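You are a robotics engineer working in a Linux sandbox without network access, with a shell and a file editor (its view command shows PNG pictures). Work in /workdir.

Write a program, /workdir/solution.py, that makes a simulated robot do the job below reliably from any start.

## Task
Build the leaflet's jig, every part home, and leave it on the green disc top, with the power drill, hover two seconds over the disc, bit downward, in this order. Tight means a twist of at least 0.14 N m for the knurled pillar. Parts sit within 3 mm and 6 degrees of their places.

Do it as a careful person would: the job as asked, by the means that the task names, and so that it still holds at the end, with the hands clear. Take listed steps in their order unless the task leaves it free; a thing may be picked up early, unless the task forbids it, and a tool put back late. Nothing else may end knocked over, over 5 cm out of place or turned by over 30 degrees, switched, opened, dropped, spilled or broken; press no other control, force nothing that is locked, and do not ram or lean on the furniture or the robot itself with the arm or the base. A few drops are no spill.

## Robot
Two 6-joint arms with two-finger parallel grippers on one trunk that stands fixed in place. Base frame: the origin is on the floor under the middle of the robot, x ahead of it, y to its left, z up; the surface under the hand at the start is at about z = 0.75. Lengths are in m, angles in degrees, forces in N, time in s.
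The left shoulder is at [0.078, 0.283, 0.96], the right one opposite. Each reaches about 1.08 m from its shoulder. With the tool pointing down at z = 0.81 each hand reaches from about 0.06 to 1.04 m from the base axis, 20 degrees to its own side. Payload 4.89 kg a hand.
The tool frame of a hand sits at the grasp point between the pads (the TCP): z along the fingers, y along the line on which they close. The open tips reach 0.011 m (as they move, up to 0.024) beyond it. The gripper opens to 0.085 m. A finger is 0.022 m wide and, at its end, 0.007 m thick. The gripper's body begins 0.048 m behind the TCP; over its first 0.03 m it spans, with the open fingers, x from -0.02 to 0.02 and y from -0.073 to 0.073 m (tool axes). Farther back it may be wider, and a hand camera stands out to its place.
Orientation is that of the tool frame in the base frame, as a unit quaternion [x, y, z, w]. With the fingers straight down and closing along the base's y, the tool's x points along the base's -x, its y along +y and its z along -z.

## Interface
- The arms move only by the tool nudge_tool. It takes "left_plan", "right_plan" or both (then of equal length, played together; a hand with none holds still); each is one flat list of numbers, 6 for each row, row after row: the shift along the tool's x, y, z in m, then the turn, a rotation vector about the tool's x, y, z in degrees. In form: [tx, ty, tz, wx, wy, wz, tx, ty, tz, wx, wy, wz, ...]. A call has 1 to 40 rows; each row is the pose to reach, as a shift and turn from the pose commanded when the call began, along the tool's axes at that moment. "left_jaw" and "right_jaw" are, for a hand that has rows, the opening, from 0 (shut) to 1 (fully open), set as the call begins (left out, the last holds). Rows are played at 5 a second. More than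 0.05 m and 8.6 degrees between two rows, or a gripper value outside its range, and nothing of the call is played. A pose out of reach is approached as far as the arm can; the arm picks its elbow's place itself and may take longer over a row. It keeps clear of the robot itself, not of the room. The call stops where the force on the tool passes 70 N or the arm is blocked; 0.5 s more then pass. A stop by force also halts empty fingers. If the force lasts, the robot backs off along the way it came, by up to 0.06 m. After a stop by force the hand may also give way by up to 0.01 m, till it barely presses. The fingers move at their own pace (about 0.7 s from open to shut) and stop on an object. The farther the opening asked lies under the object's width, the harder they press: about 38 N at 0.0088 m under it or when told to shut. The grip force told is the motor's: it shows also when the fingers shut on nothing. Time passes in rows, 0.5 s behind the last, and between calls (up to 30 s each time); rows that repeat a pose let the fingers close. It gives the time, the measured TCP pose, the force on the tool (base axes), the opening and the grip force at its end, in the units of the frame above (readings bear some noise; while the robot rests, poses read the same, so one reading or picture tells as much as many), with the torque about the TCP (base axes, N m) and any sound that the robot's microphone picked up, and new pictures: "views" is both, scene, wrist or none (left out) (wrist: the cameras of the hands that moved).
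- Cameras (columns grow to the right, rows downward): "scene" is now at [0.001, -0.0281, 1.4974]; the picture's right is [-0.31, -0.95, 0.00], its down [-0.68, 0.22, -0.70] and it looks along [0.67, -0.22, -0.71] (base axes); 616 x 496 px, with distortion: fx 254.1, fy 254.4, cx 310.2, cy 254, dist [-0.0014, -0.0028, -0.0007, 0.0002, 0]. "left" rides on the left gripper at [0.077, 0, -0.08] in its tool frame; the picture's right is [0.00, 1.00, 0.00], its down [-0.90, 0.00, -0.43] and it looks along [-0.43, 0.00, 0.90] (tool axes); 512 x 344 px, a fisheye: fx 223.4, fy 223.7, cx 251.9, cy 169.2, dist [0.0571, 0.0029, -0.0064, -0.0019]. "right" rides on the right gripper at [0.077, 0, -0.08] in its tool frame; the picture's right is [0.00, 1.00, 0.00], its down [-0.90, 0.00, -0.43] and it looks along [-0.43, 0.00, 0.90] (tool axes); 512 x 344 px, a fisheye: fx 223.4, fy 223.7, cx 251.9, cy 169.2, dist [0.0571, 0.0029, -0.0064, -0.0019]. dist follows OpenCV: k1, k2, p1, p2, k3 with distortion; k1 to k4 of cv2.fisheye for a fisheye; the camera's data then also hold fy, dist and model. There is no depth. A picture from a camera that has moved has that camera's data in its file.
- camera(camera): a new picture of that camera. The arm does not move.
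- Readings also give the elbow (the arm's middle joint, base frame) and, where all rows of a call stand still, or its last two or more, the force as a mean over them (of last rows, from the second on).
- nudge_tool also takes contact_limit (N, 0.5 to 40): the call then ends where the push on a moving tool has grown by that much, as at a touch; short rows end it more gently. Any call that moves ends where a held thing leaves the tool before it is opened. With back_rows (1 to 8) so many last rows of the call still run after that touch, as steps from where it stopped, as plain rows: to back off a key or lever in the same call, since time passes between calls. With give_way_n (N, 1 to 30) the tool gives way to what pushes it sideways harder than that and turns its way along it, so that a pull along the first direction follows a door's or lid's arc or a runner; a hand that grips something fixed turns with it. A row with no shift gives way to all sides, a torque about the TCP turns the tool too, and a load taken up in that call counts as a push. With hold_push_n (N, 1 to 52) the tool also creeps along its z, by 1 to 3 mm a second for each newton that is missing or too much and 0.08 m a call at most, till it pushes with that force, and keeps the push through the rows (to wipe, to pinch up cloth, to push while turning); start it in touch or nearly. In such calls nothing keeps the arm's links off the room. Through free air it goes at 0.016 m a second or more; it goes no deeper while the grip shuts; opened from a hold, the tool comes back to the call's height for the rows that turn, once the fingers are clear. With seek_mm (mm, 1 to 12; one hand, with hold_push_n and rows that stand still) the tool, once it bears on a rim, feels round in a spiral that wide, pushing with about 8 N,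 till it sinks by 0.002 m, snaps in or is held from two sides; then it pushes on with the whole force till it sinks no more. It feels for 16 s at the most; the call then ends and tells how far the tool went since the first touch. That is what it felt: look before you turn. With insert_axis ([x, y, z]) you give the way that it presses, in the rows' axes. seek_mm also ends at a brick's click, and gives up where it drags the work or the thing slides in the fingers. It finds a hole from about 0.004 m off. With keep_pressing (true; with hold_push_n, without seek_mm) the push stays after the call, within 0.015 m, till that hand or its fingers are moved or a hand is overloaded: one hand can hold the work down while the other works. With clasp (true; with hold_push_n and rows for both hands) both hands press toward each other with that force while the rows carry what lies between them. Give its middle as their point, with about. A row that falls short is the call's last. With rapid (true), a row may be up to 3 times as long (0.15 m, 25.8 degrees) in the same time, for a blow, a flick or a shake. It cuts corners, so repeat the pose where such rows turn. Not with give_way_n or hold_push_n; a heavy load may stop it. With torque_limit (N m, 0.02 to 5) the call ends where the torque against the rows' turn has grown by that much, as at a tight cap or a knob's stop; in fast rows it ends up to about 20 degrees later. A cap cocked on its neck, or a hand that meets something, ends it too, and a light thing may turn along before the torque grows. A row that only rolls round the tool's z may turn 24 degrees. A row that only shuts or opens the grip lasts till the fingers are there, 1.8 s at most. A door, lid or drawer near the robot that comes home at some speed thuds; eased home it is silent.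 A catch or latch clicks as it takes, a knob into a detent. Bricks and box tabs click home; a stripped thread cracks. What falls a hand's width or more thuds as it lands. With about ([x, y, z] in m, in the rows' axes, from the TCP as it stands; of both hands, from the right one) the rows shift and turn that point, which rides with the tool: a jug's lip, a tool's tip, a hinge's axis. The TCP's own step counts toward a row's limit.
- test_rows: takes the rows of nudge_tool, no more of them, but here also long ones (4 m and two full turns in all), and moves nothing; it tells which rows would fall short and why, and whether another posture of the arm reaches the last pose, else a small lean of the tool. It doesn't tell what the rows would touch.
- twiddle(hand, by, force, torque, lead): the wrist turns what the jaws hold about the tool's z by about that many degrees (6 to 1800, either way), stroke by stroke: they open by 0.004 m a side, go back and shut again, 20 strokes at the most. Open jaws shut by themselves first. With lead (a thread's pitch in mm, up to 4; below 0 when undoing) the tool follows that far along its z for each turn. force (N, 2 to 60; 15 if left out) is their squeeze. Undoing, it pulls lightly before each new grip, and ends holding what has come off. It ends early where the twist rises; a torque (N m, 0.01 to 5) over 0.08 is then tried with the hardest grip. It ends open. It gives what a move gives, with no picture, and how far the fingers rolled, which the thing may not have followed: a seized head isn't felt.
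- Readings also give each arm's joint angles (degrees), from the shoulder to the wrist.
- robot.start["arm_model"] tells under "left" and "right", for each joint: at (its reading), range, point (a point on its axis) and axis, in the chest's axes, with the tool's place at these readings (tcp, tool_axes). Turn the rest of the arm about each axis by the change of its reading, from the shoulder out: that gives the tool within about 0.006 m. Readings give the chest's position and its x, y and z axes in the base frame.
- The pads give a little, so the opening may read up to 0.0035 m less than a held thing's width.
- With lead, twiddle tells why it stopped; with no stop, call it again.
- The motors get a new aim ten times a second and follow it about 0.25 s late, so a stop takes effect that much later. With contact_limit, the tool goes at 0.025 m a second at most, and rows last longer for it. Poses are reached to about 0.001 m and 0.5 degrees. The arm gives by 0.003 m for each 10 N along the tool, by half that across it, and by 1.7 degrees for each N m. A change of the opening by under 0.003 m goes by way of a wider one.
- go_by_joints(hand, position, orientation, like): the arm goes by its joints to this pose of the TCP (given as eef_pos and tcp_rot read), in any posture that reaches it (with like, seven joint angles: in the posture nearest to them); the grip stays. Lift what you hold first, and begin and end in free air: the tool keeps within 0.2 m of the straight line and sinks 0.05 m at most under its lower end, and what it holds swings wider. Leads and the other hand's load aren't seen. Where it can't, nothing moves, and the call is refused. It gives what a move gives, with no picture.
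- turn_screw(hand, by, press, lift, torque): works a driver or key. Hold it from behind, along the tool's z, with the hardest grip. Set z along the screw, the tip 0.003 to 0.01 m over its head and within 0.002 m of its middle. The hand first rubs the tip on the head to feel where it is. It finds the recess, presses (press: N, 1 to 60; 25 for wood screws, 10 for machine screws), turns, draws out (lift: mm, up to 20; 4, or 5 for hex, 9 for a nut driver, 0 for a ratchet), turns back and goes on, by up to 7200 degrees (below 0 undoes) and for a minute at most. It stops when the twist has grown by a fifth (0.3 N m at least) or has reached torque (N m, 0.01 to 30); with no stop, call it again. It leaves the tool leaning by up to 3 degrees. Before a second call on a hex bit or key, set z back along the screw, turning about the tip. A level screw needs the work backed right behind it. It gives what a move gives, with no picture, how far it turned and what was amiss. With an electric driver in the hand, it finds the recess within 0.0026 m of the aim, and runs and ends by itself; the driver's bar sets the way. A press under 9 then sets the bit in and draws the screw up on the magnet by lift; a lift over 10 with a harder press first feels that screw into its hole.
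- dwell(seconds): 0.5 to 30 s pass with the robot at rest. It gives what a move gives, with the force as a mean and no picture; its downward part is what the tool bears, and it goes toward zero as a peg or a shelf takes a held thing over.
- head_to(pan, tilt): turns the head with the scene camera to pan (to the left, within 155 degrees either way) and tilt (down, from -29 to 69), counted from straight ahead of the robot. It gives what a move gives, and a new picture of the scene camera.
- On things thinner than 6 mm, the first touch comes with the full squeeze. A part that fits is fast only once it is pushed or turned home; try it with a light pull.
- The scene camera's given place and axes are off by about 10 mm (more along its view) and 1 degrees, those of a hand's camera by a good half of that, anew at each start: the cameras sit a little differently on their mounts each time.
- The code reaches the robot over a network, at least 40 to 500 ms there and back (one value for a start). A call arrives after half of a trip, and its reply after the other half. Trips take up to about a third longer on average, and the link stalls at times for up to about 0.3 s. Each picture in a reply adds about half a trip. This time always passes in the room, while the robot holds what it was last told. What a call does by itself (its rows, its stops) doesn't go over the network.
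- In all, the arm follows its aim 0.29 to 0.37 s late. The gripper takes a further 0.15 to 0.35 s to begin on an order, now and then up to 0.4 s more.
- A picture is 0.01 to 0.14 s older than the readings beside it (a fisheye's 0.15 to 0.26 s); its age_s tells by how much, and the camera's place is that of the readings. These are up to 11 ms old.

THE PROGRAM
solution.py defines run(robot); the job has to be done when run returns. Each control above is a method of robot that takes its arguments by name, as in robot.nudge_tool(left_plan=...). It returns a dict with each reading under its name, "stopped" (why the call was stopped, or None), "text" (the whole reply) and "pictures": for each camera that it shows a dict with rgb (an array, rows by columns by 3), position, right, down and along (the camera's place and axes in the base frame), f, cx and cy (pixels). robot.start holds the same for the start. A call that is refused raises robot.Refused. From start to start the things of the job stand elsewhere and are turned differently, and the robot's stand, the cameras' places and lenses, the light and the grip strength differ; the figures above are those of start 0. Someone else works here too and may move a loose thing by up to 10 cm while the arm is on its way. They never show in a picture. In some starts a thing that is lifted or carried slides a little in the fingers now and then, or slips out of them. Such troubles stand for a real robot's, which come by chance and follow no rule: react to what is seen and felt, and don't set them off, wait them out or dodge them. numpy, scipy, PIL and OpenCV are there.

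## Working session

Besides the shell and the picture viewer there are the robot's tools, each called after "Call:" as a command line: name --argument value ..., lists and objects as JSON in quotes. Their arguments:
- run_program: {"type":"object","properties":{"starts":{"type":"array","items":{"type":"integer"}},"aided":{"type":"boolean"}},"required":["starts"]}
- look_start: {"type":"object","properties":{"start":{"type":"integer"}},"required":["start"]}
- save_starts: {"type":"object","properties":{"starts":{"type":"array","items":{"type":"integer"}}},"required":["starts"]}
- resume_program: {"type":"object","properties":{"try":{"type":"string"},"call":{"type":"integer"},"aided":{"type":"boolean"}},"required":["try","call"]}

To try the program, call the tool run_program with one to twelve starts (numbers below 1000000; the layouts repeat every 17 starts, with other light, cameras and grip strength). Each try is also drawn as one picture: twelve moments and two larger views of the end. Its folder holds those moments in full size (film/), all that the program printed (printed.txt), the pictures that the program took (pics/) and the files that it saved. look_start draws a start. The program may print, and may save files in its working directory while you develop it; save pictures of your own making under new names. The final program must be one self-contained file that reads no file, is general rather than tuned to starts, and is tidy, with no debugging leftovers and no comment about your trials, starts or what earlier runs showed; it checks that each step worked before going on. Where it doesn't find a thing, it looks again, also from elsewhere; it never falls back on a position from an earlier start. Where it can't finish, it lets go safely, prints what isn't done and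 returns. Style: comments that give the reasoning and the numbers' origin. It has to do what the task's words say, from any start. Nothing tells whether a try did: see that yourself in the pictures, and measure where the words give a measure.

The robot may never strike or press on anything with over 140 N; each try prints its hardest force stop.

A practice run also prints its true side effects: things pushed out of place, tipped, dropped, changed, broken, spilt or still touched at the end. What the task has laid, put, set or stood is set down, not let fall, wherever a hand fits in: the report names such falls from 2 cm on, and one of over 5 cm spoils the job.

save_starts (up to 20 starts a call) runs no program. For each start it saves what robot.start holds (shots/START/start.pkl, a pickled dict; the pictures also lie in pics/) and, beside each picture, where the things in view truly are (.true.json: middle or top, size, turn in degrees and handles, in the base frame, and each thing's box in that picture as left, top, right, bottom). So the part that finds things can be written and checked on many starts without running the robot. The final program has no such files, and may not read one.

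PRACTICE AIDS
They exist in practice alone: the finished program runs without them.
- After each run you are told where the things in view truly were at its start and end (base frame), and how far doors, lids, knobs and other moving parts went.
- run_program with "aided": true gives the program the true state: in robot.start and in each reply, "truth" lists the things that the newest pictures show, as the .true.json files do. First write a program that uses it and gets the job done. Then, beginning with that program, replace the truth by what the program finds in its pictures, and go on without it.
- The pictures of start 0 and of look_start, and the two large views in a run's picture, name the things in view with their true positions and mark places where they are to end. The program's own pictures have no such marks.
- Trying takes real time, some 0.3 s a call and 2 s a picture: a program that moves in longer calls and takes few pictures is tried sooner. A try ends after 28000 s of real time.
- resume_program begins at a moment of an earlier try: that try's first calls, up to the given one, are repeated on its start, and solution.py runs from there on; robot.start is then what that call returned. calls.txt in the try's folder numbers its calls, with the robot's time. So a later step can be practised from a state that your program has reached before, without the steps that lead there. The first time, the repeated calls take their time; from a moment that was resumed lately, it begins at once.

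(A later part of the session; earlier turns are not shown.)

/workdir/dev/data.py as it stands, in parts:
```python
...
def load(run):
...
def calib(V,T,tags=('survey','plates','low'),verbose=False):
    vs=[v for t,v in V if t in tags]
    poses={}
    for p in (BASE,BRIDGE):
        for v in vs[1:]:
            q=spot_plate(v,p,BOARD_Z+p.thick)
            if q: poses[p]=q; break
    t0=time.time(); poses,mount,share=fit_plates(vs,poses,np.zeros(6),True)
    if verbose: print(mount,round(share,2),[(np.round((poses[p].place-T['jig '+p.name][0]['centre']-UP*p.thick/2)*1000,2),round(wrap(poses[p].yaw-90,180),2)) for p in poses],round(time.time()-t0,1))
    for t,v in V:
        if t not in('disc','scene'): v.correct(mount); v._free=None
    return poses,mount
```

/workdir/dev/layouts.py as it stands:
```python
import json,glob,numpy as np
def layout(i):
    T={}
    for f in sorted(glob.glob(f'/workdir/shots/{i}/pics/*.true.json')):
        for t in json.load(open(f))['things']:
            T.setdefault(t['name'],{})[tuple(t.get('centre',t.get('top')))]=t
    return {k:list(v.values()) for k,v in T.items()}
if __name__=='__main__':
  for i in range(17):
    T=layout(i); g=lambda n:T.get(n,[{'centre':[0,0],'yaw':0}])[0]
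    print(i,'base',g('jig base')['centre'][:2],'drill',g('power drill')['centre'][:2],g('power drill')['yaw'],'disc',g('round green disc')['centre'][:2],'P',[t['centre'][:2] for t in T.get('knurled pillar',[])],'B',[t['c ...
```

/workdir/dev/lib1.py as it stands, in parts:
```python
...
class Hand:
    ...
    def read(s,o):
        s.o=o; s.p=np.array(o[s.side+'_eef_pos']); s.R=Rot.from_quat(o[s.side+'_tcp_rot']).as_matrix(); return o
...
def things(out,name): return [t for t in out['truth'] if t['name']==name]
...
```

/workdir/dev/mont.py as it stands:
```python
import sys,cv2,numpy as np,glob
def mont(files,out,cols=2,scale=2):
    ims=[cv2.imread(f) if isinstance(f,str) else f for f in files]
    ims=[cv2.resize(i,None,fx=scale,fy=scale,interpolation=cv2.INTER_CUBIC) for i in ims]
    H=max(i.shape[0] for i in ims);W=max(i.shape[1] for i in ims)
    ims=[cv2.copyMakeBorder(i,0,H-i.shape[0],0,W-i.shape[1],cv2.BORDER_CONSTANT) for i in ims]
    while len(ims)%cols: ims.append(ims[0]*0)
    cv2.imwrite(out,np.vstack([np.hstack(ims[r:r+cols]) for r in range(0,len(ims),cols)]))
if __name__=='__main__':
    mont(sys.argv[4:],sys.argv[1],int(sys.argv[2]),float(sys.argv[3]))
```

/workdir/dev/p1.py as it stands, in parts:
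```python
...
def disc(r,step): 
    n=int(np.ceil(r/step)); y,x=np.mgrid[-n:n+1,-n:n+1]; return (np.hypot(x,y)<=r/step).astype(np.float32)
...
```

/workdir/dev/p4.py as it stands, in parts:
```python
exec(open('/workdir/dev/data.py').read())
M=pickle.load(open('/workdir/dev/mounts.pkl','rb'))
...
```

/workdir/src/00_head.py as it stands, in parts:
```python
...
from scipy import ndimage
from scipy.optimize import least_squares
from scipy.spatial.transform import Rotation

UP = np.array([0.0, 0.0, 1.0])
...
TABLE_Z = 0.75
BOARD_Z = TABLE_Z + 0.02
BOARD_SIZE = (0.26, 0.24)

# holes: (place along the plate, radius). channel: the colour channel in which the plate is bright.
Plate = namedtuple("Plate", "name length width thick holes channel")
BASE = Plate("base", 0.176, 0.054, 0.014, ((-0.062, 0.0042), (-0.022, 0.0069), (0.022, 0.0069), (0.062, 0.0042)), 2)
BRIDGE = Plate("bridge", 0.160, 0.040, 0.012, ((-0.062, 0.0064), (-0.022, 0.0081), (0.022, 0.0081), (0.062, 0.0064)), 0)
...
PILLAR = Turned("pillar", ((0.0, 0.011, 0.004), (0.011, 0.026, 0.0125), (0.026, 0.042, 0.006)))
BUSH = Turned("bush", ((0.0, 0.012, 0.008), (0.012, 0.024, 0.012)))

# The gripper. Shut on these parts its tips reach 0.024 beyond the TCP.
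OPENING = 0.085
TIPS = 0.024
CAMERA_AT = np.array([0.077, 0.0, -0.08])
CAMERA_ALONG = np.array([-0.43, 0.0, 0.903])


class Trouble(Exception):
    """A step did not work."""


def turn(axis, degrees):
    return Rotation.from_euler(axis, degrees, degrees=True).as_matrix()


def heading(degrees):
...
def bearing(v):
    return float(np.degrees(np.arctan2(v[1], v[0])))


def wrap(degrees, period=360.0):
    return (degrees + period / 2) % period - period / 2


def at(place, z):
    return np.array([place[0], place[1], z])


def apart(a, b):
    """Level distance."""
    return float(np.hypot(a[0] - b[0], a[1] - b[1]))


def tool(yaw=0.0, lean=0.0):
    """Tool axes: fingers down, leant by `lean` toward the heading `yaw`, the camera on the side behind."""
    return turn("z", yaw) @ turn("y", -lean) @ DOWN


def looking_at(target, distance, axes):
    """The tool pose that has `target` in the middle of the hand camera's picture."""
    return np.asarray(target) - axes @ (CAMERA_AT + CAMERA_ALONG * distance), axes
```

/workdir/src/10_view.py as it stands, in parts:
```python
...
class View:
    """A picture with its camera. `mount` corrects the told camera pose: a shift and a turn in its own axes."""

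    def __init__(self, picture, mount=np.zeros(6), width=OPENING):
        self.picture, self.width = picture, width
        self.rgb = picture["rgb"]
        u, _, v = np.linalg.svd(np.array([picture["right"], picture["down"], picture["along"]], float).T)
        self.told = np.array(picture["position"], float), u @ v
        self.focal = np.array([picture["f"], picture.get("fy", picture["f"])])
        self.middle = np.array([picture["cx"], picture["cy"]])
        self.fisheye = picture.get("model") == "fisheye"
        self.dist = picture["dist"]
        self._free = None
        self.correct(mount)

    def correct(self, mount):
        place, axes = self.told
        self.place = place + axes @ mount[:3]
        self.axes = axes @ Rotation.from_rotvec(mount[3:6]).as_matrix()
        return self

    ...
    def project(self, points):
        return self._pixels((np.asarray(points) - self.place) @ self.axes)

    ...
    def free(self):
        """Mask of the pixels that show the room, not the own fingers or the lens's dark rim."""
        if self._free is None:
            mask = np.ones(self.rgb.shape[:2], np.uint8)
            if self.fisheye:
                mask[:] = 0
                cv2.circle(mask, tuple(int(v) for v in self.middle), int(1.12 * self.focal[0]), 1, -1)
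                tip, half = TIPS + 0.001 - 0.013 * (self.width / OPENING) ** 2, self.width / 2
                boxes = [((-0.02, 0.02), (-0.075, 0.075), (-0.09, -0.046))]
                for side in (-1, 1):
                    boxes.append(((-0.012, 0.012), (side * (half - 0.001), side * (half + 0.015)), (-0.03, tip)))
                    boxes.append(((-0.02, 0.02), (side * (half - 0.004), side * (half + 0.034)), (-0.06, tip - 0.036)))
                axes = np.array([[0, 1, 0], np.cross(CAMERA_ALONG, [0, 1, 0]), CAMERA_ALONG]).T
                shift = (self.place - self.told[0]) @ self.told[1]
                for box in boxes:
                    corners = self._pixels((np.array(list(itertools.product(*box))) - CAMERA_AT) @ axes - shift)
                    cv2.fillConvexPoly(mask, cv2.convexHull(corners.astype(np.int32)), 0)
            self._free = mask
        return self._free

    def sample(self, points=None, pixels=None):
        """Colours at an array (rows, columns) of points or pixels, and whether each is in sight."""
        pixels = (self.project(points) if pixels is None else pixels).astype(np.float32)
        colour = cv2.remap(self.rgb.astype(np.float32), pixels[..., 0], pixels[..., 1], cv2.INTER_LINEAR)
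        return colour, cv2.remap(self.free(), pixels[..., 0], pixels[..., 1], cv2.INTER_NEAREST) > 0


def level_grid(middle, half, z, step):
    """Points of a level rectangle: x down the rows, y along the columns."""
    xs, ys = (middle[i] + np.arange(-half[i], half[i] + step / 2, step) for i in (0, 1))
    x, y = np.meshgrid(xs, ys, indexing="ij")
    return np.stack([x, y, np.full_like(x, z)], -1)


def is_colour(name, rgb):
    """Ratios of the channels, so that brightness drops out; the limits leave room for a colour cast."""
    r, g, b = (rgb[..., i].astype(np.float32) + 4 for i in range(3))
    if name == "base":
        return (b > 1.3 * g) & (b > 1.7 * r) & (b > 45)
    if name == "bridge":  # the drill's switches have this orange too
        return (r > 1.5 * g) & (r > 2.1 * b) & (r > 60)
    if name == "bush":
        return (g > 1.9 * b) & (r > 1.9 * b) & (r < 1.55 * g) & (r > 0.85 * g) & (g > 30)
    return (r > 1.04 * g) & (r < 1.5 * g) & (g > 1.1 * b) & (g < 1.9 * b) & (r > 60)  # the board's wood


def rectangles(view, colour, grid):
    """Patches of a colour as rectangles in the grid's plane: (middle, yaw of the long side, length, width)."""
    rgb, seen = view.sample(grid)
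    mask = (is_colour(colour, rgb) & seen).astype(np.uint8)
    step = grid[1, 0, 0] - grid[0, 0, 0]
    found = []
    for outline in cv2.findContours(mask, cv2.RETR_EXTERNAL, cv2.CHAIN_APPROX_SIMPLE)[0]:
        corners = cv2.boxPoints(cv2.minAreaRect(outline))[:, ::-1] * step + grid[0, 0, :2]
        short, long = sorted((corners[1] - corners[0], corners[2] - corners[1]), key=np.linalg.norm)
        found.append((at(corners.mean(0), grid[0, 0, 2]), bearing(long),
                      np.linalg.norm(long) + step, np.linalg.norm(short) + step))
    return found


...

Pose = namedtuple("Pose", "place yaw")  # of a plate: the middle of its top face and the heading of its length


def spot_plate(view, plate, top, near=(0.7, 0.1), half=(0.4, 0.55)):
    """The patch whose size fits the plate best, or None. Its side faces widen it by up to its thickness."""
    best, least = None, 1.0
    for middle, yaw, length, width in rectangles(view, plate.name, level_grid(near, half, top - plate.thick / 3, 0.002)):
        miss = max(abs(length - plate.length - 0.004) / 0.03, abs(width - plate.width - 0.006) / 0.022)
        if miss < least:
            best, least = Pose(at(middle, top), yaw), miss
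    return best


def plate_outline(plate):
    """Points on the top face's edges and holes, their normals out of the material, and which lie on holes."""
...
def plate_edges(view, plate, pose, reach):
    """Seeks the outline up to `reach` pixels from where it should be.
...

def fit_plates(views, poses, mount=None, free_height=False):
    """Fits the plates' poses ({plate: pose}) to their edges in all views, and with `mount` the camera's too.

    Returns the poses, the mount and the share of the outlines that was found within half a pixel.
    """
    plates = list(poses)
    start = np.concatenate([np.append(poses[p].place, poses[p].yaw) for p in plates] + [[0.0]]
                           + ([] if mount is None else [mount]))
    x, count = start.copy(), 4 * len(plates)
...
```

```bash
cd /workdir && python3 - <<'E'
import re
s=open('src/10_view.py').read()
s=s.replace('''    """A picture with its camera. `mount` corrects the told camera pose: a shift and a turn in its own axes."""

    def __init__(self, picture, mount=np.zeros(6), width=OPENING):
        self.picture, self.width = picture, width
        self.rgb = picture["rgb"]
''','''    """A picture with its camera.

    `mount` corrects the told camera pose (a shift and a turn in its own axes), `balance` its colour cast.
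    """

    def __init__(self, picture, mount=np.zeros(6), balance=np.ones(3), width=OPENING):
        self.raw, self.balance, self.width = picture["rgb"].astype(np.float32), balance, width
''')
s=s.replace("mask = np.ones(self.rgb.shape[:2], np.uint8)","mask = np.ones(self.raw.shape[:2], np.uint8)")
s=s.replace("colour = cv2.remap(self.rgb.astype(np.float32), pixels[..., 0], pixels[..., 1], cv2.INTER_LINEAR)","colour = cv2.remap(self.raw, pixels[..., 0], pixels[..., 1], cv2.INTER_LINEAR) * self.balance")
old=s[s.index('def rectangles'):s.index('    step = grid[1, 0, 0]')]
s=s.replace(old,'''def rectangles(views, colour, grid):
    """Patches of a colour as rectangles in the grid's plane: (middle, yaw of the long side, length, width)."""
    mask = np.any([is_colour(colour, rgb) & seen for rgb, seen in (v.sample(grid) for v in views)], 0).astype(np.uint8)
''')
s=s.replace("rectangles(view, plate.name, level_grid","rectangles([view], plate.name, level_grid")
open('src/10_view.py','w').write(s)
E
cat > src/20_find.py <<'E'


# ---------------------------------------------------------------- board, disc and drill

def spot_board(views, near):
    """The wooden board's pose, or None. It is nearly square, so its yaw counts within a quarter turn."""
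    for middle, yaw, length, width in rectangles(views, "wood", level_grid(near, (0.3, 0.3), BOARD_Z, 0.002)):
        if abs(length - BOARD_SIZE[0]) < 0.02 and abs(width - BOARD_SIZE[1]) < 0.025:
            return Pose(middle, wrap(yaw, 90))
    return None


def on_board(board, place, margin=0.0):
    local = (at(place, BOARD_Z) - board.place) @ turn("z", board.yaw)
    return abs(local[0]) < BOARD_SIZE[1] / 2 - margin and abs(local[1]) < BOARD_SIZE[0] / 2 - margin


def white_balance(view, board):
    """Channel gains that give the board the colour which it has under a neutral cast."""
    rgb, seen = view.sample(level_grid(board.place, (0.1, 0.1), BOARD_Z, 0.004))
    wood = np.median(rgb[seen & is_colour("wood", rgb)] / view.balance, axis=0)
    return np.array([1.14, 1.0, 0.76]) * wood[1] / wood


def spot_disc(views):
    """The middle of the disc's top face and the share of its rim that shows there.

    The face is bluer than the green shoulder round it, by 0.05 in the logarithm of blue over green.
    """
    step = 0.004
    grid = level_grid((0.75, -0.3), (0.65, 0.75), DISC_Z, step)
    votes = np.zeros(grid.shape[:2])
    angles = range(0, 360, 4)
    for view in views:
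        rgb, seen = view.sample(grid)
        rgb = ndimage.gaussian_filter(rgb, (1, 1, 0))
        seen = ndimage.binary_erosion(seen & (rgb[..., 1] > 60), iterations=3)
        slope = np.stack(np.gradient(np.log((rgb[..., 2] + 4) / (rgb[..., 1] + 4))), -1) * seen[..., None]
        size = np.linalg.norm(slope, axis=-1) + 1e-9
        for out in (heading(a)[:2] for a in angles):
            rim = np.minimum(size / 0.01, 1) * (slope @ out < -0.9 * size)
            votes += ndimage.shift(rim, np.round(-out * DISC_TOP_RADIUS / step), order=0)
    best = np.unravel_index(ndimage.gaussian_filter(votes, 1).argmax(), votes.shape)
    return grid[best], votes[best] / len(angles) / len(views)


def spot_drill(views, floor):
    """The standing drill's pose (foot under its handle, heading of its bit) from its orange marks, or None.

    The leaflet and the bridge show orange too, so both marks must be at their heights in two pictures.
    """
    rays = []
    for view in views:
        mask = is_colour("bridge", view.raw * view.balance) & (view.free() > 0)
        _, _, stats, middles = cv2.connectedComponentsWithStats(mask.astype(np.uint8))
        rays += [(view.place, view.ray(m), s[cv2.CC_STAT_AREA] / view.focal[0] ** 2)
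                 for s, m in zip(stats[1:], middles[1:])]
    marks = []
    for _, _, height in DRILL_MARKS:
        points = []
        for place, ray, size in rays:
            way = (floor + height - place[2]) / min(ray[2], -1e-6)
            if 0.05 < way < 0.7 and 80e-6 < size * way ** 2 < 900e-6:  # the marks show 150 to 750 square mm
                points.append(place + way * ray)
        groups = [[q for q in points if apart(p, q) < 0.008] for p in points]
        marks.append([(np.median(g, axis=0), len(g)) for g in groups if len(g) > 1])
    spacing = DRILL_MARKS[1][0] - DRILL_MARKS[0][0]
    pairs = [(m + n, switch, release) for (switch, m), (release, n) in itertools.product(*marks)
             if abs(apart(switch, release) - spacing) < 0.008]
    if not pairs:
        return None
    _, switch, release = max(pairs, key=lambda pair: pair[0])
    yaw = bearing(release - switch)
    return Pose(at(switch - heading(yaw) * DRILL_MARKS[0][0], floor), yaw)


# ---------------------------------------------------------------- pillars and bushes

def likeness(part, rgb):
    """0 to 1. Steel is the one neutral colour here: the floor under the grate is teal, the board warm."""
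    if part is BUSH:
        return is_colour("bush", rgb).astype(float)
    r, g, b = (rgb[..., i] + 4 for i in range(3))
    return np.exp(-(np.log(r / b) / 0.2) ** 2 - (np.log(g * g / r / b) / 0.2) ** 2) * np.clip(g / 20 - 1.3, 0, 1)


def spot_parts(views, part, middle, half):
    """Places where a part may stand, the likeliest first: round patches of its colour with none round them."""
    step = 0.0015
    grid = level_grid(middle, half, TABLE_Z + 0.005 + part.steps[1][1], step)
    samples = [view.sample(grid) for view in views]
    count = np.sum([seen for _, seen in samples], 0)
    like = np.sum([likeness(part, rgb) * seen for rgb, seen in samples], 0) / np.maximum(count, 1)
    radius = np.hypot(*np.mgrid[-16:17, -16:17]) * step
    inside, ring = radius < 0.011, (radius > 0.017) & (radius < 0.024)
    score = cv2.filter2D(like, -1, inside / inside.sum() - 1.5 * ring / ring.sum())
    peaks = np.argwhere((score == ndimage.maximum_filter(score, 15)) & (score > 0.15))
    return [(grid[i, j], score[i, j]) for i, j in sorted(peaks, key=lambda p: -score[p[0], p[1]])]


def fit_part(views, part, near, feet, reach=0.012):
    """Fits an upright part to its round edges, trying each height of `feet`.

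    Returns its foot and a score from 0 to 1: edge contrast times its colour's share of the top face.
    """
    (_, _, _), (low, high, radius) = part.steps[:2]
    # Rims as (height, radius, only the half toward the camera): the gripped step's two, and the pin's or bore's.
    rims = [(high, radius, False), (low, radius, True), (part.steps[-1][1], 0.005, False)]
    step, best = 0.0004, (None, -1.0)
    n, pad = round(reach / step), round(0.014 / step)
    for foot in feet:
        edges, colour = [], []
        for view in views:
            for height, r, near_half in rims:
                grid = level_grid(near, ((n + pad) * step,) * 2, foot + height, step)
                rgb, seen = view.sample(grid)
                slope = np.stack(np.gradient(np.log(ndimage.gaussian_filter(rgb, (1, 1, 0)) + 15), axis=(0, 1)), -1)
                for out in (heading(a) for a in range(0, 360, 10 if r == radius else 30)):
                    i, j = pad + np.round(out[:2] * r / step).astype(int)
                    window = np.s_[i - n:i + n + 1, j - n:j + n + 1]
                    if not near_half or out @ (view.place - near) > 0:
                        edges.append(np.tanh(np.linalg.norm(slope[window] @ out[:2], axis=-1) / 0.15) * seen[window])
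                if height == high and r == radius:
                    colour.append(ndimage.uniform_filter(likeness(part, rgb), round(0.018 / step))[pad:-pad, pad:-pad])
        score = np.mean(edges, 0) * np.minimum(np.mean(colour, 0) / 0.5, 1)
        i, j = np.unravel_index(score.argmax(), score.shape)
        if score[i, j] > best[1]:
            best = at(np.add(near[:2], (np.array([i, j]) - n) * step), foot), score[i, j]
    return best
E
python3 - <<'E'
s=open('/workdir/src/00_head.py').read()
s=s.replace('''BOARD_SIZE = (0.26, 0.24)
''','''BOARD_SIZE = (0.26, 0.24)
DISC_Z = TABLE_Z + 0.247
DISC_TOP_RADIUS, DISC_RADIUS = 0.262, 0.336
''')
s=s.replace('''# The gripper. Shut''','''# The drill in its own axes: x along the bit from the handle's middle, z up from its foot.
DRILL_MARKS = ((0.017, 0.0, 0.2317), (0.078, 0.0, 0.0357))  # orange: speed switch, battery release

# The gripper. Shut''')
open('/workdir/src/00_head.py','w').write(s)
s=open('/workdir/dev/data.py').read()
s=s.replace("    for t,v in V:\n        if t not in('disc','scene'): v.correct(mount); v._free=None","    for t,v in V:\n        if t not in('disc','scene'): v.correct(mount); v._free=None")
open('/workdir/dev/data.py','w').write(s)
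E
cat > dev/p5.py <<'E'
exec(open('/workdir/dev/data.py').read())
M=pickle.load(open('/workdir/dev/mounts.pkl','rb'))
OFF={17:(-1.6,.1,0),19:(-.55,-.9,0),20:(-.8,1.3,0),22:(-.2,1.1,0),23:(.65,.8,0),25:(1.7,.3,0)}
mm=lambda x:np.round(np.array(x)*1000,1).tolist()
for s in (17,19,20,22,23,25):
    V,T,L=load(f'/workdir/runs/008_start{s}'); off=np.array(OFF[s])/1000
    b=np.array(T['jig base'][0]['centre'])
    W=[(t,v.correct(M[s])) for t,v in V if t not in('disc','scene')]
    sv=[v for t,v in W if t=='survey']
    board=spot_board(sv,b); bal=white_balance(sv[1],board)
    for t,v in W: v.balance=bal
    t0=time.time(); c,sh=spot_disc([v for t,v in V if t=='disc']); t1=time.time()
    d=spot_drill([v for t,v in W if t in('survey','plates','drill')],TABLE_Z); D=T['power drill'][0]
    print(s,'board',mm(board.place-b)[:2],round(board.yaw,1),bal.round(2),'disc',mm(c-T['round green disc'][0]['centre'])[:2],round(sh,2),round(t1-t0,1),'drill',mm(d.place-off-D['centre'])[:2],round(wrap(d.yaw-D['yaw']),1))
    for part,name in((PILLAR,'knurled pillar'),(BUSH,'drill bush')):
        c=spot_parts(sv,part,b+[-0.15,-0.05,0],(0.25,0.35))
        print('   ',part.name,[(round(sc,2),int(1000*min(apart(p,t['centre']) for t in T[name]))) for p,sc in c[:5]],end=' ')
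        for t,v in W:
            if t==name:
                tr=min(T[t],key=lambda q:apart(q['centre'],v.place+[0.097,0,0])); t0=time.time()
                f,sc=fit_part([v],part,np.array(tr['centre'])+[0.004,-0.003,0],[tr['foot_top_z'][0]])
                f2,sc2=fit_part([v],part,np.array(tr['centre'])+[-0.035,0.0,0],[tr['foot_top_z'][0]])
                print(mm(f-off-tr['centre'])[:2],round(sc,2),'no',round(sc2,2),end=' ')
        print(round(time.time()-t0,2))
E
python3 dev/p5.py 2>&1 | sed 's/np.float64//g'
```

```text
17 board [-77.0, 2.0] 0.0 [1.03 1.   1.  ] disc [4.0, -9.0] 0.57 1.2 drill [0.5, -1.2] -2.0
    pillar [((0.7), 2), ((0.64), 1), ((0.4), 413), ((0.31), 326), ((0.27), 284)] Traceback (most recent call last):
  File "/workdir/dev/p5.py", line 21, in <module>
    f,sc=fit_part([v],part,np.array(tr['centre'])+[0.004,-0.003,0],[tr['foot_top_z'][0]])
         ~~~~~~~~^^^^^^^^^^^^^^^^^^^^^^^^^^^^^^^^^^^^^^^^^^^^^^^^^^^^^^^^^^^^^^^^^^^^^^^^
  File "/workdir/src/20_find.py", line 125, in fit_part
    score = np.mean(edges, 0) * np.minimum(np.mean(colour, 0) / 0.5, 1)
            ~~~~~~~^^^^^^^^^^
    return _methods._mean(a, axis=axis, dtype=dtype,
           ~~~~~~~~~~~~~~^^^^^^^^^^^^^^^^^^^^^^^^^^^
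                          out=out, **kwargs)
                          ^^^^^^^^^^^^^^^^^^
    arr = asanyarray(a)
ValueError: setting an array element with a sequence. The requested array has an inhomogeneous shape after 1 dimensions. The detected shape was (66,) + inhomogeneous part.
```

```bash
cd /workdir && sed -i 's/window = np.s_\[i - n:i + n + 1, j - n:j + n + 1\]/window = np.s_[i:i + 2 * n + 1, j:j + 2 * n + 1]/' src/20_find.py && python3 dev/p5.py 2>&1 | sed 's/np.float64//g; s/((\([0-9.]*\)),/(\1,/g'
```

```text
17 board [-77.0, 2.0] 0.0 [1.03 1.   1.  ] disc [4.0, -9.0] 0.57 1.4 drill [0.5, -1.2] -2.0
    pillar [(0.7, 2), (0.64, 1), (0.4, 413), (0.31, 326), (0.27, 284)] [-0.4, -0.3] 0.49 no 0.05 [-0.8, 0.9] 0.59 no 0.13 0.23
    bush [(0.61, 1), (0.49, 8)] [0.4, -0.7] 0.75 no 0.05 [-0.8, 0.9] 0.7 no 0.06 0.22
Traceback (most recent call last):
  File "/workdir/dev/p5.py", line 10, in <module>
    board=spot_board(sv,b); bal=white_balance(sv[1],board)
                                ~~~~~~~~~~~~~^^^^^^^^^^^^^
  File "/workdir/src/20_find.py", line 20, in white_balance
    rgb, seen = view.sample(level_grid(board.place, (0.1, 0.1), BOARD_Z, 0.004))
                                       ^^^^^^^^^^^
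AttributeError: 'NoneType' object has no attribute 'place'
```

```bash
cd /workdir && cat > dev/p6.py <<'E'
exec(open('/workdir/dev/data.py').read())
M=pickle.load(open('/workdir/dev/mounts.pkl','rb'))
ims=[]
for s in (19,20,22):
    V,T,L=load(f'/workdir/runs/008_start{s}')
    b=np.array(T['jig base'][0]['centre'])
    sv=[v.correct(M[s]) for t,v in V if t=='survey']
    g=level_grid(b,(0.25,0.25),0.77,0.002)
    for v in sv:
        rgb,seen=v.sample(g); m=is_colour('wood',rgb)&seen
        im=rgb[...,::-1].astype(np.uint8).copy(); im[m,0]=255; ims.append(im)
    print([(np.round(r[2:],3)) for r in rectangles(sv,'wood',g) if r[2]>0.1])
mont(ims,'/workdir/pics/m.png',3,1)
E
python3 dev/p6.py
```

```text
[array([0.244, 0.102])]
[array([0.27 , 0.246])]
[array([0.272, 0.24 ])]
```

View /workdir/pics/m.png

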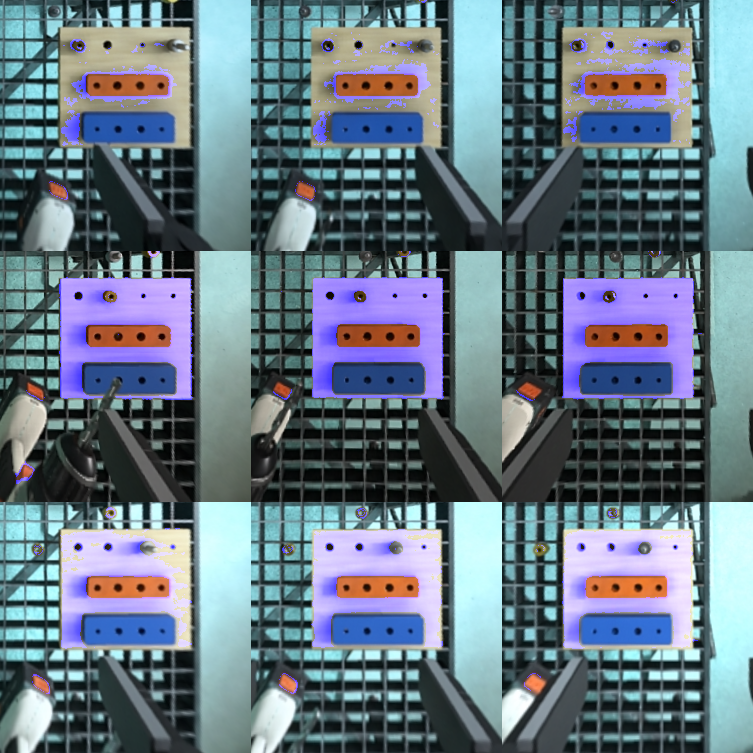

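```bash
cd /workdir && python3 - <<'E'
s=open('/workdir/src/10_view.py').read()
s=s.replace("return (r > 1.04 * g) & (r < 1.5 * g) & (g > 1.1 * b) & (g < 1.9 * b) & (r > 60)  # the board's wood","return (r > 1.1 * b) & (r < 1.5 * g) & (g > 1.08 * b) & (g < 1.9 * b) & (r > 60)  # the board's wood")
open('/workdir/src/10_view.py','w').write(s)
E
python3 dev/p5.py 2>&1 | sed 's/np.float64//g; s/((\([0-9.]*\)),/(\1,/g'
```

```text
17 board [-77.0, 2.0] 0.0 [1.03 1.   1.  ] disc [4.0, -9.0] 0.57 0.9 drill [0.5, -1.2] -2.0
    pillar [(0.7, 2), (0.64, 1), (0.4, 413), (0.31, 326), (0.27, 284)] [-0.4, -0.3] 0.49 no 0.05 [-0.8, 0.9] 0.59 no 0.13 0.16
    bush [(0.61, 1), (0.49, 8)] [0.4, -0.7] 0.75 no 0.05 [-0.8, 0.9] 0.7 no 0.06 0.17
19 board [-76.0, -1.0] 0.0 [1.09 1.   0.94] disc [16.0, -5.0] 0.41 0.8 drill [-0.2, -1.3] 0.3
    pillar [(0.6, 1), (0.54, 3), (0.34, 326), (0.17, 100), (0.17, 280)] [-0.2, -0.1] 0.58 no 0.05 [-1.8, 1.1] 0.61 no 0.1 0.16
    bush [(0.69, 2), (0.39, 4)] [-1.8, 0.7] 0.8 no 0.04 [-0.6, -0.1] 0.74 no 0.05 0.16
20 board [-77.0, 2.0] 0.0 [0.96 1.   1.03] disc [5.0, -14.0] 0.56 0.8 drill [-0.0, 0.2] -0.1
    pillar [(0.67, 4), (0.66, 4), (0.32, 259), (0.27, 289), (0.23, 93)] [-0.4, -0.3] 0.72 no 0.15 [-0.8, 0.5] 0.73 no 0.06 0.13
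    bush [(0.79, 1), (0.48, 1)] [-0.8, 0.1] 0.74 no 0.06 [0.4, -0.7] 0.82 no 0.06 0.11
22 board [-76.4, 4.0] 0.5 [1.06 1.   0.94] disc [-2.0, -4.0] 0.36 1.1 drill [-1.5, 0.5] 0.1
    pillar [(0.66, 2), (0.45, 3), (0.39, 324), (0.27, 309), (0.19, 249)] [-1.8, 0.7] 0.56 no 0.13 [-0.6, -0.5] 0.47 no 0.02 0.22
    bush [(0.39, 0), (0.39, 5)] [-1.4, -0.5] 0.68 no 0.03 [-1.0, -0.1] 0.75 no 0.09 0.2
23 board [-75.0, 1.0] 0.0 [1.01 1.   1.  ] disc [3.0, -14.0] 0.58 1.1 drill [-0.8, 0.0] -1.1
    pillar [(0.63, 1), (0.45, 5), (0.21, 335), (0.2, 150), (0.2, 288)] [0.1, 0.6] 0.57 no 0.07 [0.2, -0.2] 0.65 no 0.1 0.22
    bush [(0.8, 0), (0.42, 3), (0.42, 3)] [-0.2, -1.8] 0.62 no 0.02 [-1.9, 0.2] 0.58 no 0.02 0.2
25 board [-72.0, 2.0] 0.0 [0.99 1.   1.  ] disc [0.0, 0.0] 0.42 1.1 drill [2.1, -1.3] -1.0
    pillar [(0.69, 2), (0.57, 2), (0.16, 199), (0.16, 262), (0.16, 240)] [1.1, -0.1] 0.47 no 0.09 [0.7, -0.5] 0.63 no 0.08 0.18
    bush [(0.6, 4), (0.59, 4)] [-0.5, 0.3] 0.74 no 0.0 [0.3, -0.1] 0.77 no 0.0 0.18
```

```bash
cd /workdir && python3 - <<'E'
s=open('src/00_head.py').read()
s=s.replace('''def turn(axis, degrees):
    return Rotation.from_euler(axis, degrees, degrees=True).as_matrix()
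''','''def turn(axis, degrees):
    c, s, _ = heading(degrees)
    return np.array([[c, -s, 0], [s, c, 0], [0, 0, 1]] if axis == "z" else [[c, 0, s], [0, 1, 0], [-s, 0, c]])
''')
s=s.replace('''DRILL_MARKS = ((0.017, 0.0, 0.2317), (0.078, 0.0, 0.0357))  # orange: speed switch, battery release
''','''DRILL_MARKS = ((0.017, 0.0, 0.2317), (0.078, 0.0, 0.0357))  # orange: speed switch, battery release
DRILL_TIP = np.array([0.22, 0.0, 0.198])
DRILL_HEAD = np.array([0.02, 0.0, 0.198])  # on the bit's axis, over the centre of mass
DRILL_HANDLE = np.array([-0.004, 0.0, 0.1])  # a finger here stays 0.01 under the trigger
HEAD_WIDTH, HANDLE_DEPTH = 0.06, 0.05

# Shapes to keep clear of, as rounded boxes in the thing's own axes: (middle, half sizes, rounding).
DRILL_SHAPE = (((0.018, 0, 0.026), (0.049, 0.028, 0.016), 0.01), ((0, 0, 0.11), (0.012, 0, 0.06), 0.02),
               ((0, 0, 0.198), (0.06, 0, 0), 0.034), ((0.1, 0, 0.198), (0.03, 0, 0), 0.026),
               ((0.18, 0, 0.198), (0.04, 0, 0), 0.005))
BOARD_SHAPE = (((0, 0, -0.01), (BOARD_SIZE[1] / 2, BOARD_SIZE[0] / 2, 0.01), 0),)
PART_SHAPE = (((0, 0, 0.02), (0, 0, 0.012), 0.0125),)
PLATE_SHAPE = {p: (((0, 0, -p.thick / 2), (p.length / 2, p.width / 2, p.thick / 2), 0),) for p in (BASE, BRIDGE)}
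JIG_SHAPE = PLATE_SHAPE[BASE] + (((0, 0, 0.02), (0.08, 0.02, 0.02), 0),)
''')
s=s.replace('''CAMERA_ALONG = np.array([-0.43, 0.0, 0.903])
''','''CAMERA_ALONG = np.array([-0.43, 0.0, 0.903])

# Of a thing that stands: a plate's place is the middle of its top face, any other thing's lies at its foot.
Pose = namedtuple("Pose", "place yaw")
''')
old=s[s.index('def looking_at'):]
s=s.replace(old,'''def within(pose, point):
    """A point given in a thing's own axes."""
    return pose.place + turn("z", pose.yaw) @ point


def raised(goal, height):
    return goal[0] + UP * height, goal[1]


def backed(goal, distance):
    """The tool pose drawn back along the fingers."""
    return goal[0] - goal[1][:, 2] * distance, goal[1]


def finger_reach(width):
    """How far the tips reach beyond the TCP: they move on an arc."""
    return TIPS + 0.001 - 0.014 * (width / OPENING) ** 2
''')
open('src/00_head.py','w').write(s)
s=open('src/10_view.py').read()
s=s.replace('''Pose = namedtuple("Pose", "place yaw")  # of a plate: the middle of its top face and the heading of its length


''','')
s=s.replace("tip, half = TIPS + 0.001 - 0.013 * (self.width / OPENING) ** 2, self.width / 2","tip, half = finger_reach(self.width) + 0.001, self.width / 2")
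old=s[s.index('def fit_plates'):]
s=s.replace(old,'''def fit_plates(views, poses, mount=None, known=False):
    """Fits the plates' poses ({plate: pose}) to their edges in all views, and with `mount` the camera's too.

    Heights stay as given, and with `known` the whole poses do. Returns the poses, the mount and the share of
    the outlines that was found within half a pixel.
    """
    plates, count = list(poses), 3 * len(poses)
    start = np.concatenate([np.append(poses[p].place[:2], poses[p].yaw) for p in plates] + [[0.0]]
                           + ([] if mount is None else [mount]))
    # The unknown after the poses: blur and glare let the bright board grow into the plates by part of a pixel.
    doubt = np.array(([1e-5, 1e-5, 1e-3] if known else [0.02, 0.02, 20]) * len(plates) + [0.3]
                     + [0.003] * (len(start) - count - 1))
    x = start.copy()

    def pose_of(x, i):
        return Pose(at(x[3 * i:], poses[plates[i]].place[2]), x[3 * i + 2])

    def misses(x):
        if mount is not None:
            for view in views:
                view.correct(x[count + 1:])
        out = []
        for view, i, (local, pixels, across, on_hole) in edges:
            place, yaw = pose_of(x, i)
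            out.append(((view.project(local @ turn("z", yaw).T + place) - pixels) * across).sum(1) + x[count] * ~on_hole)
        return np.concatenate(out)

    for reach in (6, 3, 2) if mount is None else (8, 5, 3, 2):
        edges = [(view, i, plate_edges(view, p, pose_of(x, i), reach)) for view in views for i, p in enumerate(plates)]
        for _ in range(4):  # Gauss-Newton; Cauchy weights drop the edges that belong to something else
            now = misses(x)
            weight = 1 / np.hypot(1, now / max(0.3, reach / 5))
            jacobian = np.stack([(misses(x + d) - now) / 1e-6 for d in np.eye(len(x)) * 1e-6], 1)
            x = x - np.linalg.lstsq(np.vstack([jacobian * weight[:, None], np.diag(1 / doubt)]),
                                    np.append(now * weight, (x - start) / doubt), rcond=None)[0]
    share = (abs(misses(x)) < 0.5).sum() / (len(edges) * len(plate_outline(BASE)[0]))
    return {p: pose_of(x, i) for i, p in enumerate(plates)}, x[count + 1:], share
''')
open('src/10_view.py','w').write(s)
s=open('src/00_head.py').read().replace("from scipy.optimize import least_squares\n","")
open('src/00_head.py','w').write(s)
s=open('dev/data.py').read().replace("fit_plates(vs,poses,np.zeros(6),True)","fit_plates(vs,poses,np.zeros(6))")
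open('dev/data.py','w').write(s)
E
cat > src/30_hand.py <<'E'


# ---------------------------------------------------------------- the room and the arms

class Room:
    """The things found so far, for the arms to keep clear of: the robot's own moves don't heed the room."""

    def __init__(self):
        self.disc = None
        self.things = {}  # name: (pose, shape)

    def gap(self, balls, skip=()):
        """The least distance of balls (rows of x, y, z, radius) from all things but those named."""
        points = balls[:, :3]
        gaps = [points[:, 2] - (0 if "table" in skip else TABLE_Z)]
        if self.disc is not None and "disc" not in skip:
            out, over = np.linalg.norm(points[:, :2] - self.disc[:2], axis=1), points[:, 2] - DISC_Z
            shoulder = 0.6 * (out - DISC_TOP_RADIUS) + 0.8 * over - 0.015
            gaps.append(np.max([out - DISC_RADIUS, over, shoulder], 0))
        for name, (pose, shape) in self.things.items():
            local = (points - pose.place) @ turn("z", pose.yaw)
            for middle, half, rounding in () if name in skip else shape:
                over = abs(local - middle) - half
                gaps.append(np.linalg.norm(np.maximum(over, 0), axis=1) + np.minimum(over.max(1), 0) - rounding)
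        return float((np.min(gaps, 0) - balls[:, 3]).min())


def balls_of(pose, shape):
    return np.array([(*within(pose, np.add(middle, np.multiply(half, corner))), rounding)
                     for middle, half, rounding in shape
                     for corner in itertools.product(*[(-1, 0, 1) if h else (0,) for h in half])])


def moved(balls, place, axes):
    return np.hstack([balls[:, :3] @ axes.T + place, balls[:, 3:]])


def held(balls, place, axes):
    """Balls in the axes of the tool that holds them."""
    return np.hstack([(balls[:, :3] - place) @ axes, balls[:, 3:]])


def gripper_balls(width):
    tip = finger_reach(width)
    balls = [(0, 0, -0.1, 0.037), (0.082, 0, -0.095, 0.024), (0.05, 0, -0.1, 0.018), (-0.038, 0, -0.098, 0.02)]
    for side in (-1, 1):
        balls += [(x, side * (width / 2 + 0.004), tip - back, 0.004) for x in (-0.007, 0.007) for back in (0.004, 0.018)]
        balls += [(0, side * (width / 2 + 0.008), tip - 0.036, 0.015), (0, side * (width / 2 + 0.014), -0.045, 0.02),
                  (0, side * 0.05, -0.068, 0.023), (0, side * 0.018, -0.068, 0.023)]
    return np.array(balls)


class Arm:
    """Reach and clearance of one arm. A goal is a tool pose, (place, axes).

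    From the robot's arm model: upper arm 0.425 and forearm 0.392 long, a step of 0.134 inward, a neck of 0.1,
    and 0.242 from the wrist's middle to the TCP. The arm keeps its elbow up, as it starts.
    """

    def __init__(self, start, side, room):
        self.side, self.room = side, room
        self.root = np.add(start["arm_model"][side]["point"][0], start["chest position"])
        self.outward = np.sign(self.root[1])
        self.load = np.zeros((0, 4))  # what the hand carries, as balls in the tool's axes

    def posture(self, place, axes):
        """The last joint's angle, and balls that cover the links, or None where the arm can't work."""
        wrist = place - 0.242 * axes[:, 2]
        span = max(apart(wrist, self.root), 0.2)
        out = heading(bearing(wrist - self.root) + self.outward * np.degrees(np.arcsin(0.134 / span)))
        left = np.array([-out[1], out[0], 0])
        neck = np.cross(axes[:, 2], left)
        square = np.linalg.norm(neck)  # near zero, two wrist joints line up
        neck /= square + 1e-9
        roll = np.degrees(np.arctan2(neck @ axes[:, 1], -neck @ axes[:, 0]))
        knuckle = wrist - 0.1 * neck
        end = knuckle + self.outward * 0.134 * left
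        reach = np.linalg.norm(end - self.root)
        if span < 0.25 or square < 0.35 or abs(roll) > 170 or not 0.2 < reach < 0.808:
            return roll, None
        along = (end - self.root) / reach
        part = (0.425 ** 2 - 0.392 ** 2 + reach ** 2) / (2 * reach)
        elbow = self.root + along * part + np.cross(along, left) * np.sqrt(0.425 ** 2 - part ** 2)
        links = ((elbow, end, 10, 0.045), (end + self.outward * 0.02 * left, knuckle, 5, 0.045),
                 (knuckle - 0.025 * neck, wrist, 4, 0.045), (wrist - 0.025 * axes[:, 2], place - 0.13 * axes[:, 2], 5, 0.043))
        return roll, np.vstack([np.linspace((*a, r), (*b, r), n) for a, b, n, r in links])

    def route(self, goals, step=0.045, swing=8.0):
        """Rows from the first goal through the others, within the robot's limits of 0.05 m and 8.6 degrees."""
        rows = []
        for (p, a), (q, b) in zip(goals, goals[1:]):
            # The shortest turn may cross the last joint's end stop: then that joint's share is laid out apart.
            first, last = self.posture(p, a)[0], self.posture(q, b)[0]
            if abs(last - first) < 120:
                first = last = 0.0
            a = a @ turn("z", -first)
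            rotation = Rotation.from_matrix(a.T @ b @ turn("z", -last)).as_rotvec()
            angle = np.degrees(np.linalg.norm(rotation)) + abs(last - first)
            n = int(max(np.linalg.norm(q - p) / step, angle / swing)) + 1
            rows += [(p + (q - p) * t, a @ Rotation.from_rotvec(rotation * t).as_matrix() @ turn("z", first + (last - first) * t))
                     for t in np.arange(1, n + 1) / n]
        return rows

    def gap(self, goals, width, skip=(), load=None):
        """The least clearance on the way through the goals; -1 out of reach. The gripper may touch `skip`."""
        gripper = np.vstack([gripper_balls(width), self.load if load is None else load])
        least, before = 1.0, None
        for place, axes in goals[:1] + self.route(goals, 0.025, 12.0):
            roll, links = self.posture(place, axes)
            if links is None or before is not None and abs(roll - before) > 90:
                return -1.0
            least = min(least, self.room.gap(links), self.room.gap(moved(gripper, place, axes), skip))
            before = roll
        return least


class Hand(Arm):
    """Moves, grips and looks. Rows are counted from the measured pose, so errors don't add up."""

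    def __init__(self, robot, side, room):
        super().__init__(robot.start, side, room)
        self.robot = robot
        self.mount, self.balance = np.zeros(6), np.ones(3)
        self.heard = ""
        self.read(robot.start)

    def read(self, reply):
        self.reply = reply
        self.place = np.array(reply[self.side + "_eef_pos"])
        self.axes = Rotation.from_quat(reply[self.side + "_tcp_rot"]).as_matrix()
        self.width = reply[self.side + "_width"]
        self.force = np.array(reply.get(self.side + "_mean force", reply[self.side + "_wrist_force"]))
        self.twist = -np.dot(reply[self.side + "_ft_torque"], self.axes[:, 2])
        self.heard += "".join(line for line in reply["text"].split("\n") if line.startswith("heard"))

    @property
    def now(self):
        return self.place, self.axes

    def play(self, rows, opening=None, **options):
        """Plays rows of shifts and turns in the tool's axes. Returns why the call stopped, or None."""
        options[self.side + "_plan"] = [float(v) for row in rows for v in row]
        if opening is not None:
            options[self.side + "_jaw"] = float(np.clip(opening / OPENING, 0, 1))
        try:
            self.read(self.robot.nudge_tool(**options))
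        except self.robot.Refused as why:
            raise Trouble(f"a move was refused: {why}") from None
        return self.reply["stopped"]

    def go(self, *goals, step=0.045, swing=8.0, opening=None, **options):
        """Straight lines through the goals. Only a move that was meant to touch may be stopped."""
        while goals:
            rows = self.route([self.now, *goals], step, swing)
            count = min(39, int(160 / swing)) if len(rows) > 20 else 20  # a call turns by less than a half turn
            rows, goals = rows[:count] + rows[-1:] * (len(rows) <= count), rows[count:]
            stopped = self.play([(*(place - self.place) @ self.axes,
                                  *Rotation.from_matrix(self.axes.T @ axes).as_rotvec(degrees=True))
                                 for place, axes in rows], opening, **options)
            if stopped and not options:
                raise Trouble(f"the {self.side} hand was stopped: {stopped}")
            if stopped:
                return stopped
        return None

    def way_to(self, goal, width, skip=()):
        """Goals of a clear way there, or None: straight, else over the things, else round their near side."""
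        need = min(0.02, self.gap([self.now], width, skip) - 0.002, self.gap([goal], width, skip) - 0.002)
        back = heading(bearing(self.root - goal[0]))
        ways = [[goal]] + [[(at(place + back * away, max(place[2], z)), axes) for place, axes in (self.now, goal)] + [goal]
                           for z in (0.88, 0.94, 1.04, 1.12) for away in (0.0, 0.08, 0.16)]
        return next((way for way in ways if self.gap([self.now] + way, width, skip) > max(need, -0.01)), None)

    def travel(self, goal, opening=None, skip=(), **pace):
        way = self.way_to(goal, max(self.width, opening or 0), skip)
        if way is None:
            raise Trouble(f"the {self.side} hand has no clear way")
        self.go(*way, opening=opening, **pace)

    def settle(self, goal):
        """A long move ends up to 0.002 off; short ones mend that."""
        for _ in range(3):
            if np.linalg.norm(goal[0] - self.place) < 0.0006:
                break
            self.go(goal, step=0.02)

    def feel(self, shift, limit):
        """Moves till it pushes with `limit`; rows of 0.003 end that gently. Tells whether it touched."""
        return self.go((self.place + shift, self.axes), step=0.003, swing=4.0, contact_limit=limit) is not None

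    def rest(self, opening=None, rows=3, **options):
        return self.play(np.zeros((rows, 6)), opening, **options)

    def holds(self, width):
        """The pads give by up to 0.0035, and a thing may sit a little askew."""
        return -0.006 < self.width - width < 0.005 and self.reply[self.side + "_grasp_force"] > 8

    def look(self):
        reply = self.robot.camera(camera=self.side)
        return View(reply["pictures"][self.side], self.mount, self.balance, self.width)

    def look_at(self, target, distances, yaws, leans=(0, 15, 30), sides=(0.0,), sight=10):
        """A picture from the first clear pose that has the target `sight` degrees off the fingers' direction.

        The picture's middle lies at 25 degrees; beyond it the fingers begin to hide things.
        """
        for distance, lean, side, yaw in itertools.product(distances, leans, sides, yaws):
            axes = tool(yaw, lean)
            goal = target + axes @ ((0, side, 0) - CAMERA_AT - distance * turn("y", -sight) @ UP), axes
            if self.gap([goal], self.width) > 0.02 and self.way_to(goal, self.width):
                self.travel(goal)
                return self.look()
        return None
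E
cat > dev/plan1.py <<'E'
exec(open('/workdir/dev/data.py').read())
from layouts import layout
st=pickle.load(open('/workdir/shots/0/start.pkl','rb'))
room=Room(); La,Ra=Arm(st,'left',room),Arm(st,'right',room)
for a in (La,Ra):
    p=np.array(st[a.side+'_eef_pos']); R=Rotation.from_quat(st[a.side+'_tcp_rot']).as_matrix()
    roll,l=a.posture(p,R); print(roll,l[0],l[9],st[a.side+'_elbow'],st[a.side+'_joint angles'])
def top(d,lean,far):
    axes=tool(d.yaw+180,lean)@turn('z',180*far)
    return within(d,DRILL_HEAD+[0.006*lean/45,0,0.008+0.005*lean/45]),axes
for i in range(17):
    T=layout(i); b=np.array(T['jig base'][0]['centre']); D=T['power drill'][0]
    room.disc=np.array(T['round green disc'][0]['centre']); d=Pose(at(D['centre'],TABLE_Z),D['yaw'])
    room.things={'board':(Pose(at(b+[-0.075,0,0],BOARD_Z),0),BOARD_SHAPE),'drill':(d,DRILL_SHAPE)}
    out=[]
    for a in (La,Ra):
        for far in (0,1):
            for lean in range(0,56,5):
                g=top(d,lean,far); gap=a.gap([backed(g,0.06),g,raised(g,0.035)],0.085,('drill',))
                if gap>0.0: out.append(f"{a.side[0]}{far}:{lean} gap {gap:.3f} roll {a.posture(*g)[0]:.0f}"); break
    print(i,out)
E
python3 dev/plan1.py
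```

```text
7.451900076127812 [-0.0397  0.4069  1.3728  0.045 ] [0.3322 0.4555 1.487  0.045 ] [-0.0381, 0.3993, 1.3718] [-7.4, -13.6, 0.0, 86.7, 73.1, 90.0, -7.4]
32.53326925924081 [ 0.0458 -0.4292  1.3846  0.045 ] [ 0.3718 -0.2212  1.4491  0.045 ] [0.0414, -0.4234, 1.3864] [32.5, -2.3, 0.0, 82.9, 80.6, 90.0, 32.6]
0 ['l0:0 gap 0.061 roll -3', 'r0:30 gap 0.050 roll 36', 'r1:30 gap 0.050 roll -144']
1 ['l0:25 gap 0.027 roll -10', 'r0:45 gap 0.025 roll 22', 'r1:45 gap 0.025 roll -158']
2 ['l0:30 gap 0.050 roll 9']
3 ['l0:0 gap 0.054 roll 12', 'l1:0 gap 0.054 roll -168', 'r0:15 gap 0.058 roll 54', 'r1:15 gap 0.058 roll -126']
4 ['l0:35 gap 0.048 roll -5', 'r0:30 gap 0.050 roll 30', 'r1:30 gap 0.050 roll -150']
5 ['l0:40 gap 0.043 roll 15', 'l1:40 gap 0.043 roll -165']
6 ['l0:0 gap 0.045 roll -1', 'r0:5 gap 0.045 roll 41', 'r1:5 gap 0.045 roll -139']
7 ['l0:40 gap 0.037 roll -31', 'l1:40 gap 0.043 roll 149', 'r0:30 gap 0.047 roll 1']
8 ['l0:40 gap 0.043 roll 12', 'l1:40 gap 0.043 roll -168']
9 ['l0:20 gap 0.056 roll -30', 'l1:20 gap 0.056 roll 150', 'r0:35 gap 0.045 roll 6']
10 ['l0:20 gap 0.054 roll 4', 'r0:45 gap 0.034 roll 37', 'r1:45 gap 0.034 roll -143']
11 ['l0:10 gap 0.060 roll -11', 'l1:10 gap 0.060 roll 169', 'r0:30 gap 0.050 roll 26', 'r1:30 gap 0.050 roll -154']
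12 ['l0:20 gap 0.056 roll -21', 'l1:20 gap 0.056 roll 159', 'r0:25 gap 0.053 roll 16', 'r1:25 gap 0.053 roll -164']
13 ['l0:20 gap 0.056 roll 23', 'l1:20 gap 0.056 roll -157']
14 ['l0:5 gap 0.050 roll 15', 'l1:5 gap 0.050 roll -165', 'r0:15 gap 0.053 roll 57', 'r1:15 gap 0.053 roll -123']
15 ['l0:15 gap 0.025 roll -21', 'l1:15 gap 0.025 roll 159', 'r0:5 gap 0.025 roll 19', 'r1:5 gap 0.025 roll -161']
16 ['l0:15 gap 0.051 roll -12', 'l1:15 gap 0.051 roll 168', 'r0:25 gap 0.048 roll 26', 'r1:25 gap 0.048 roll -154']
```

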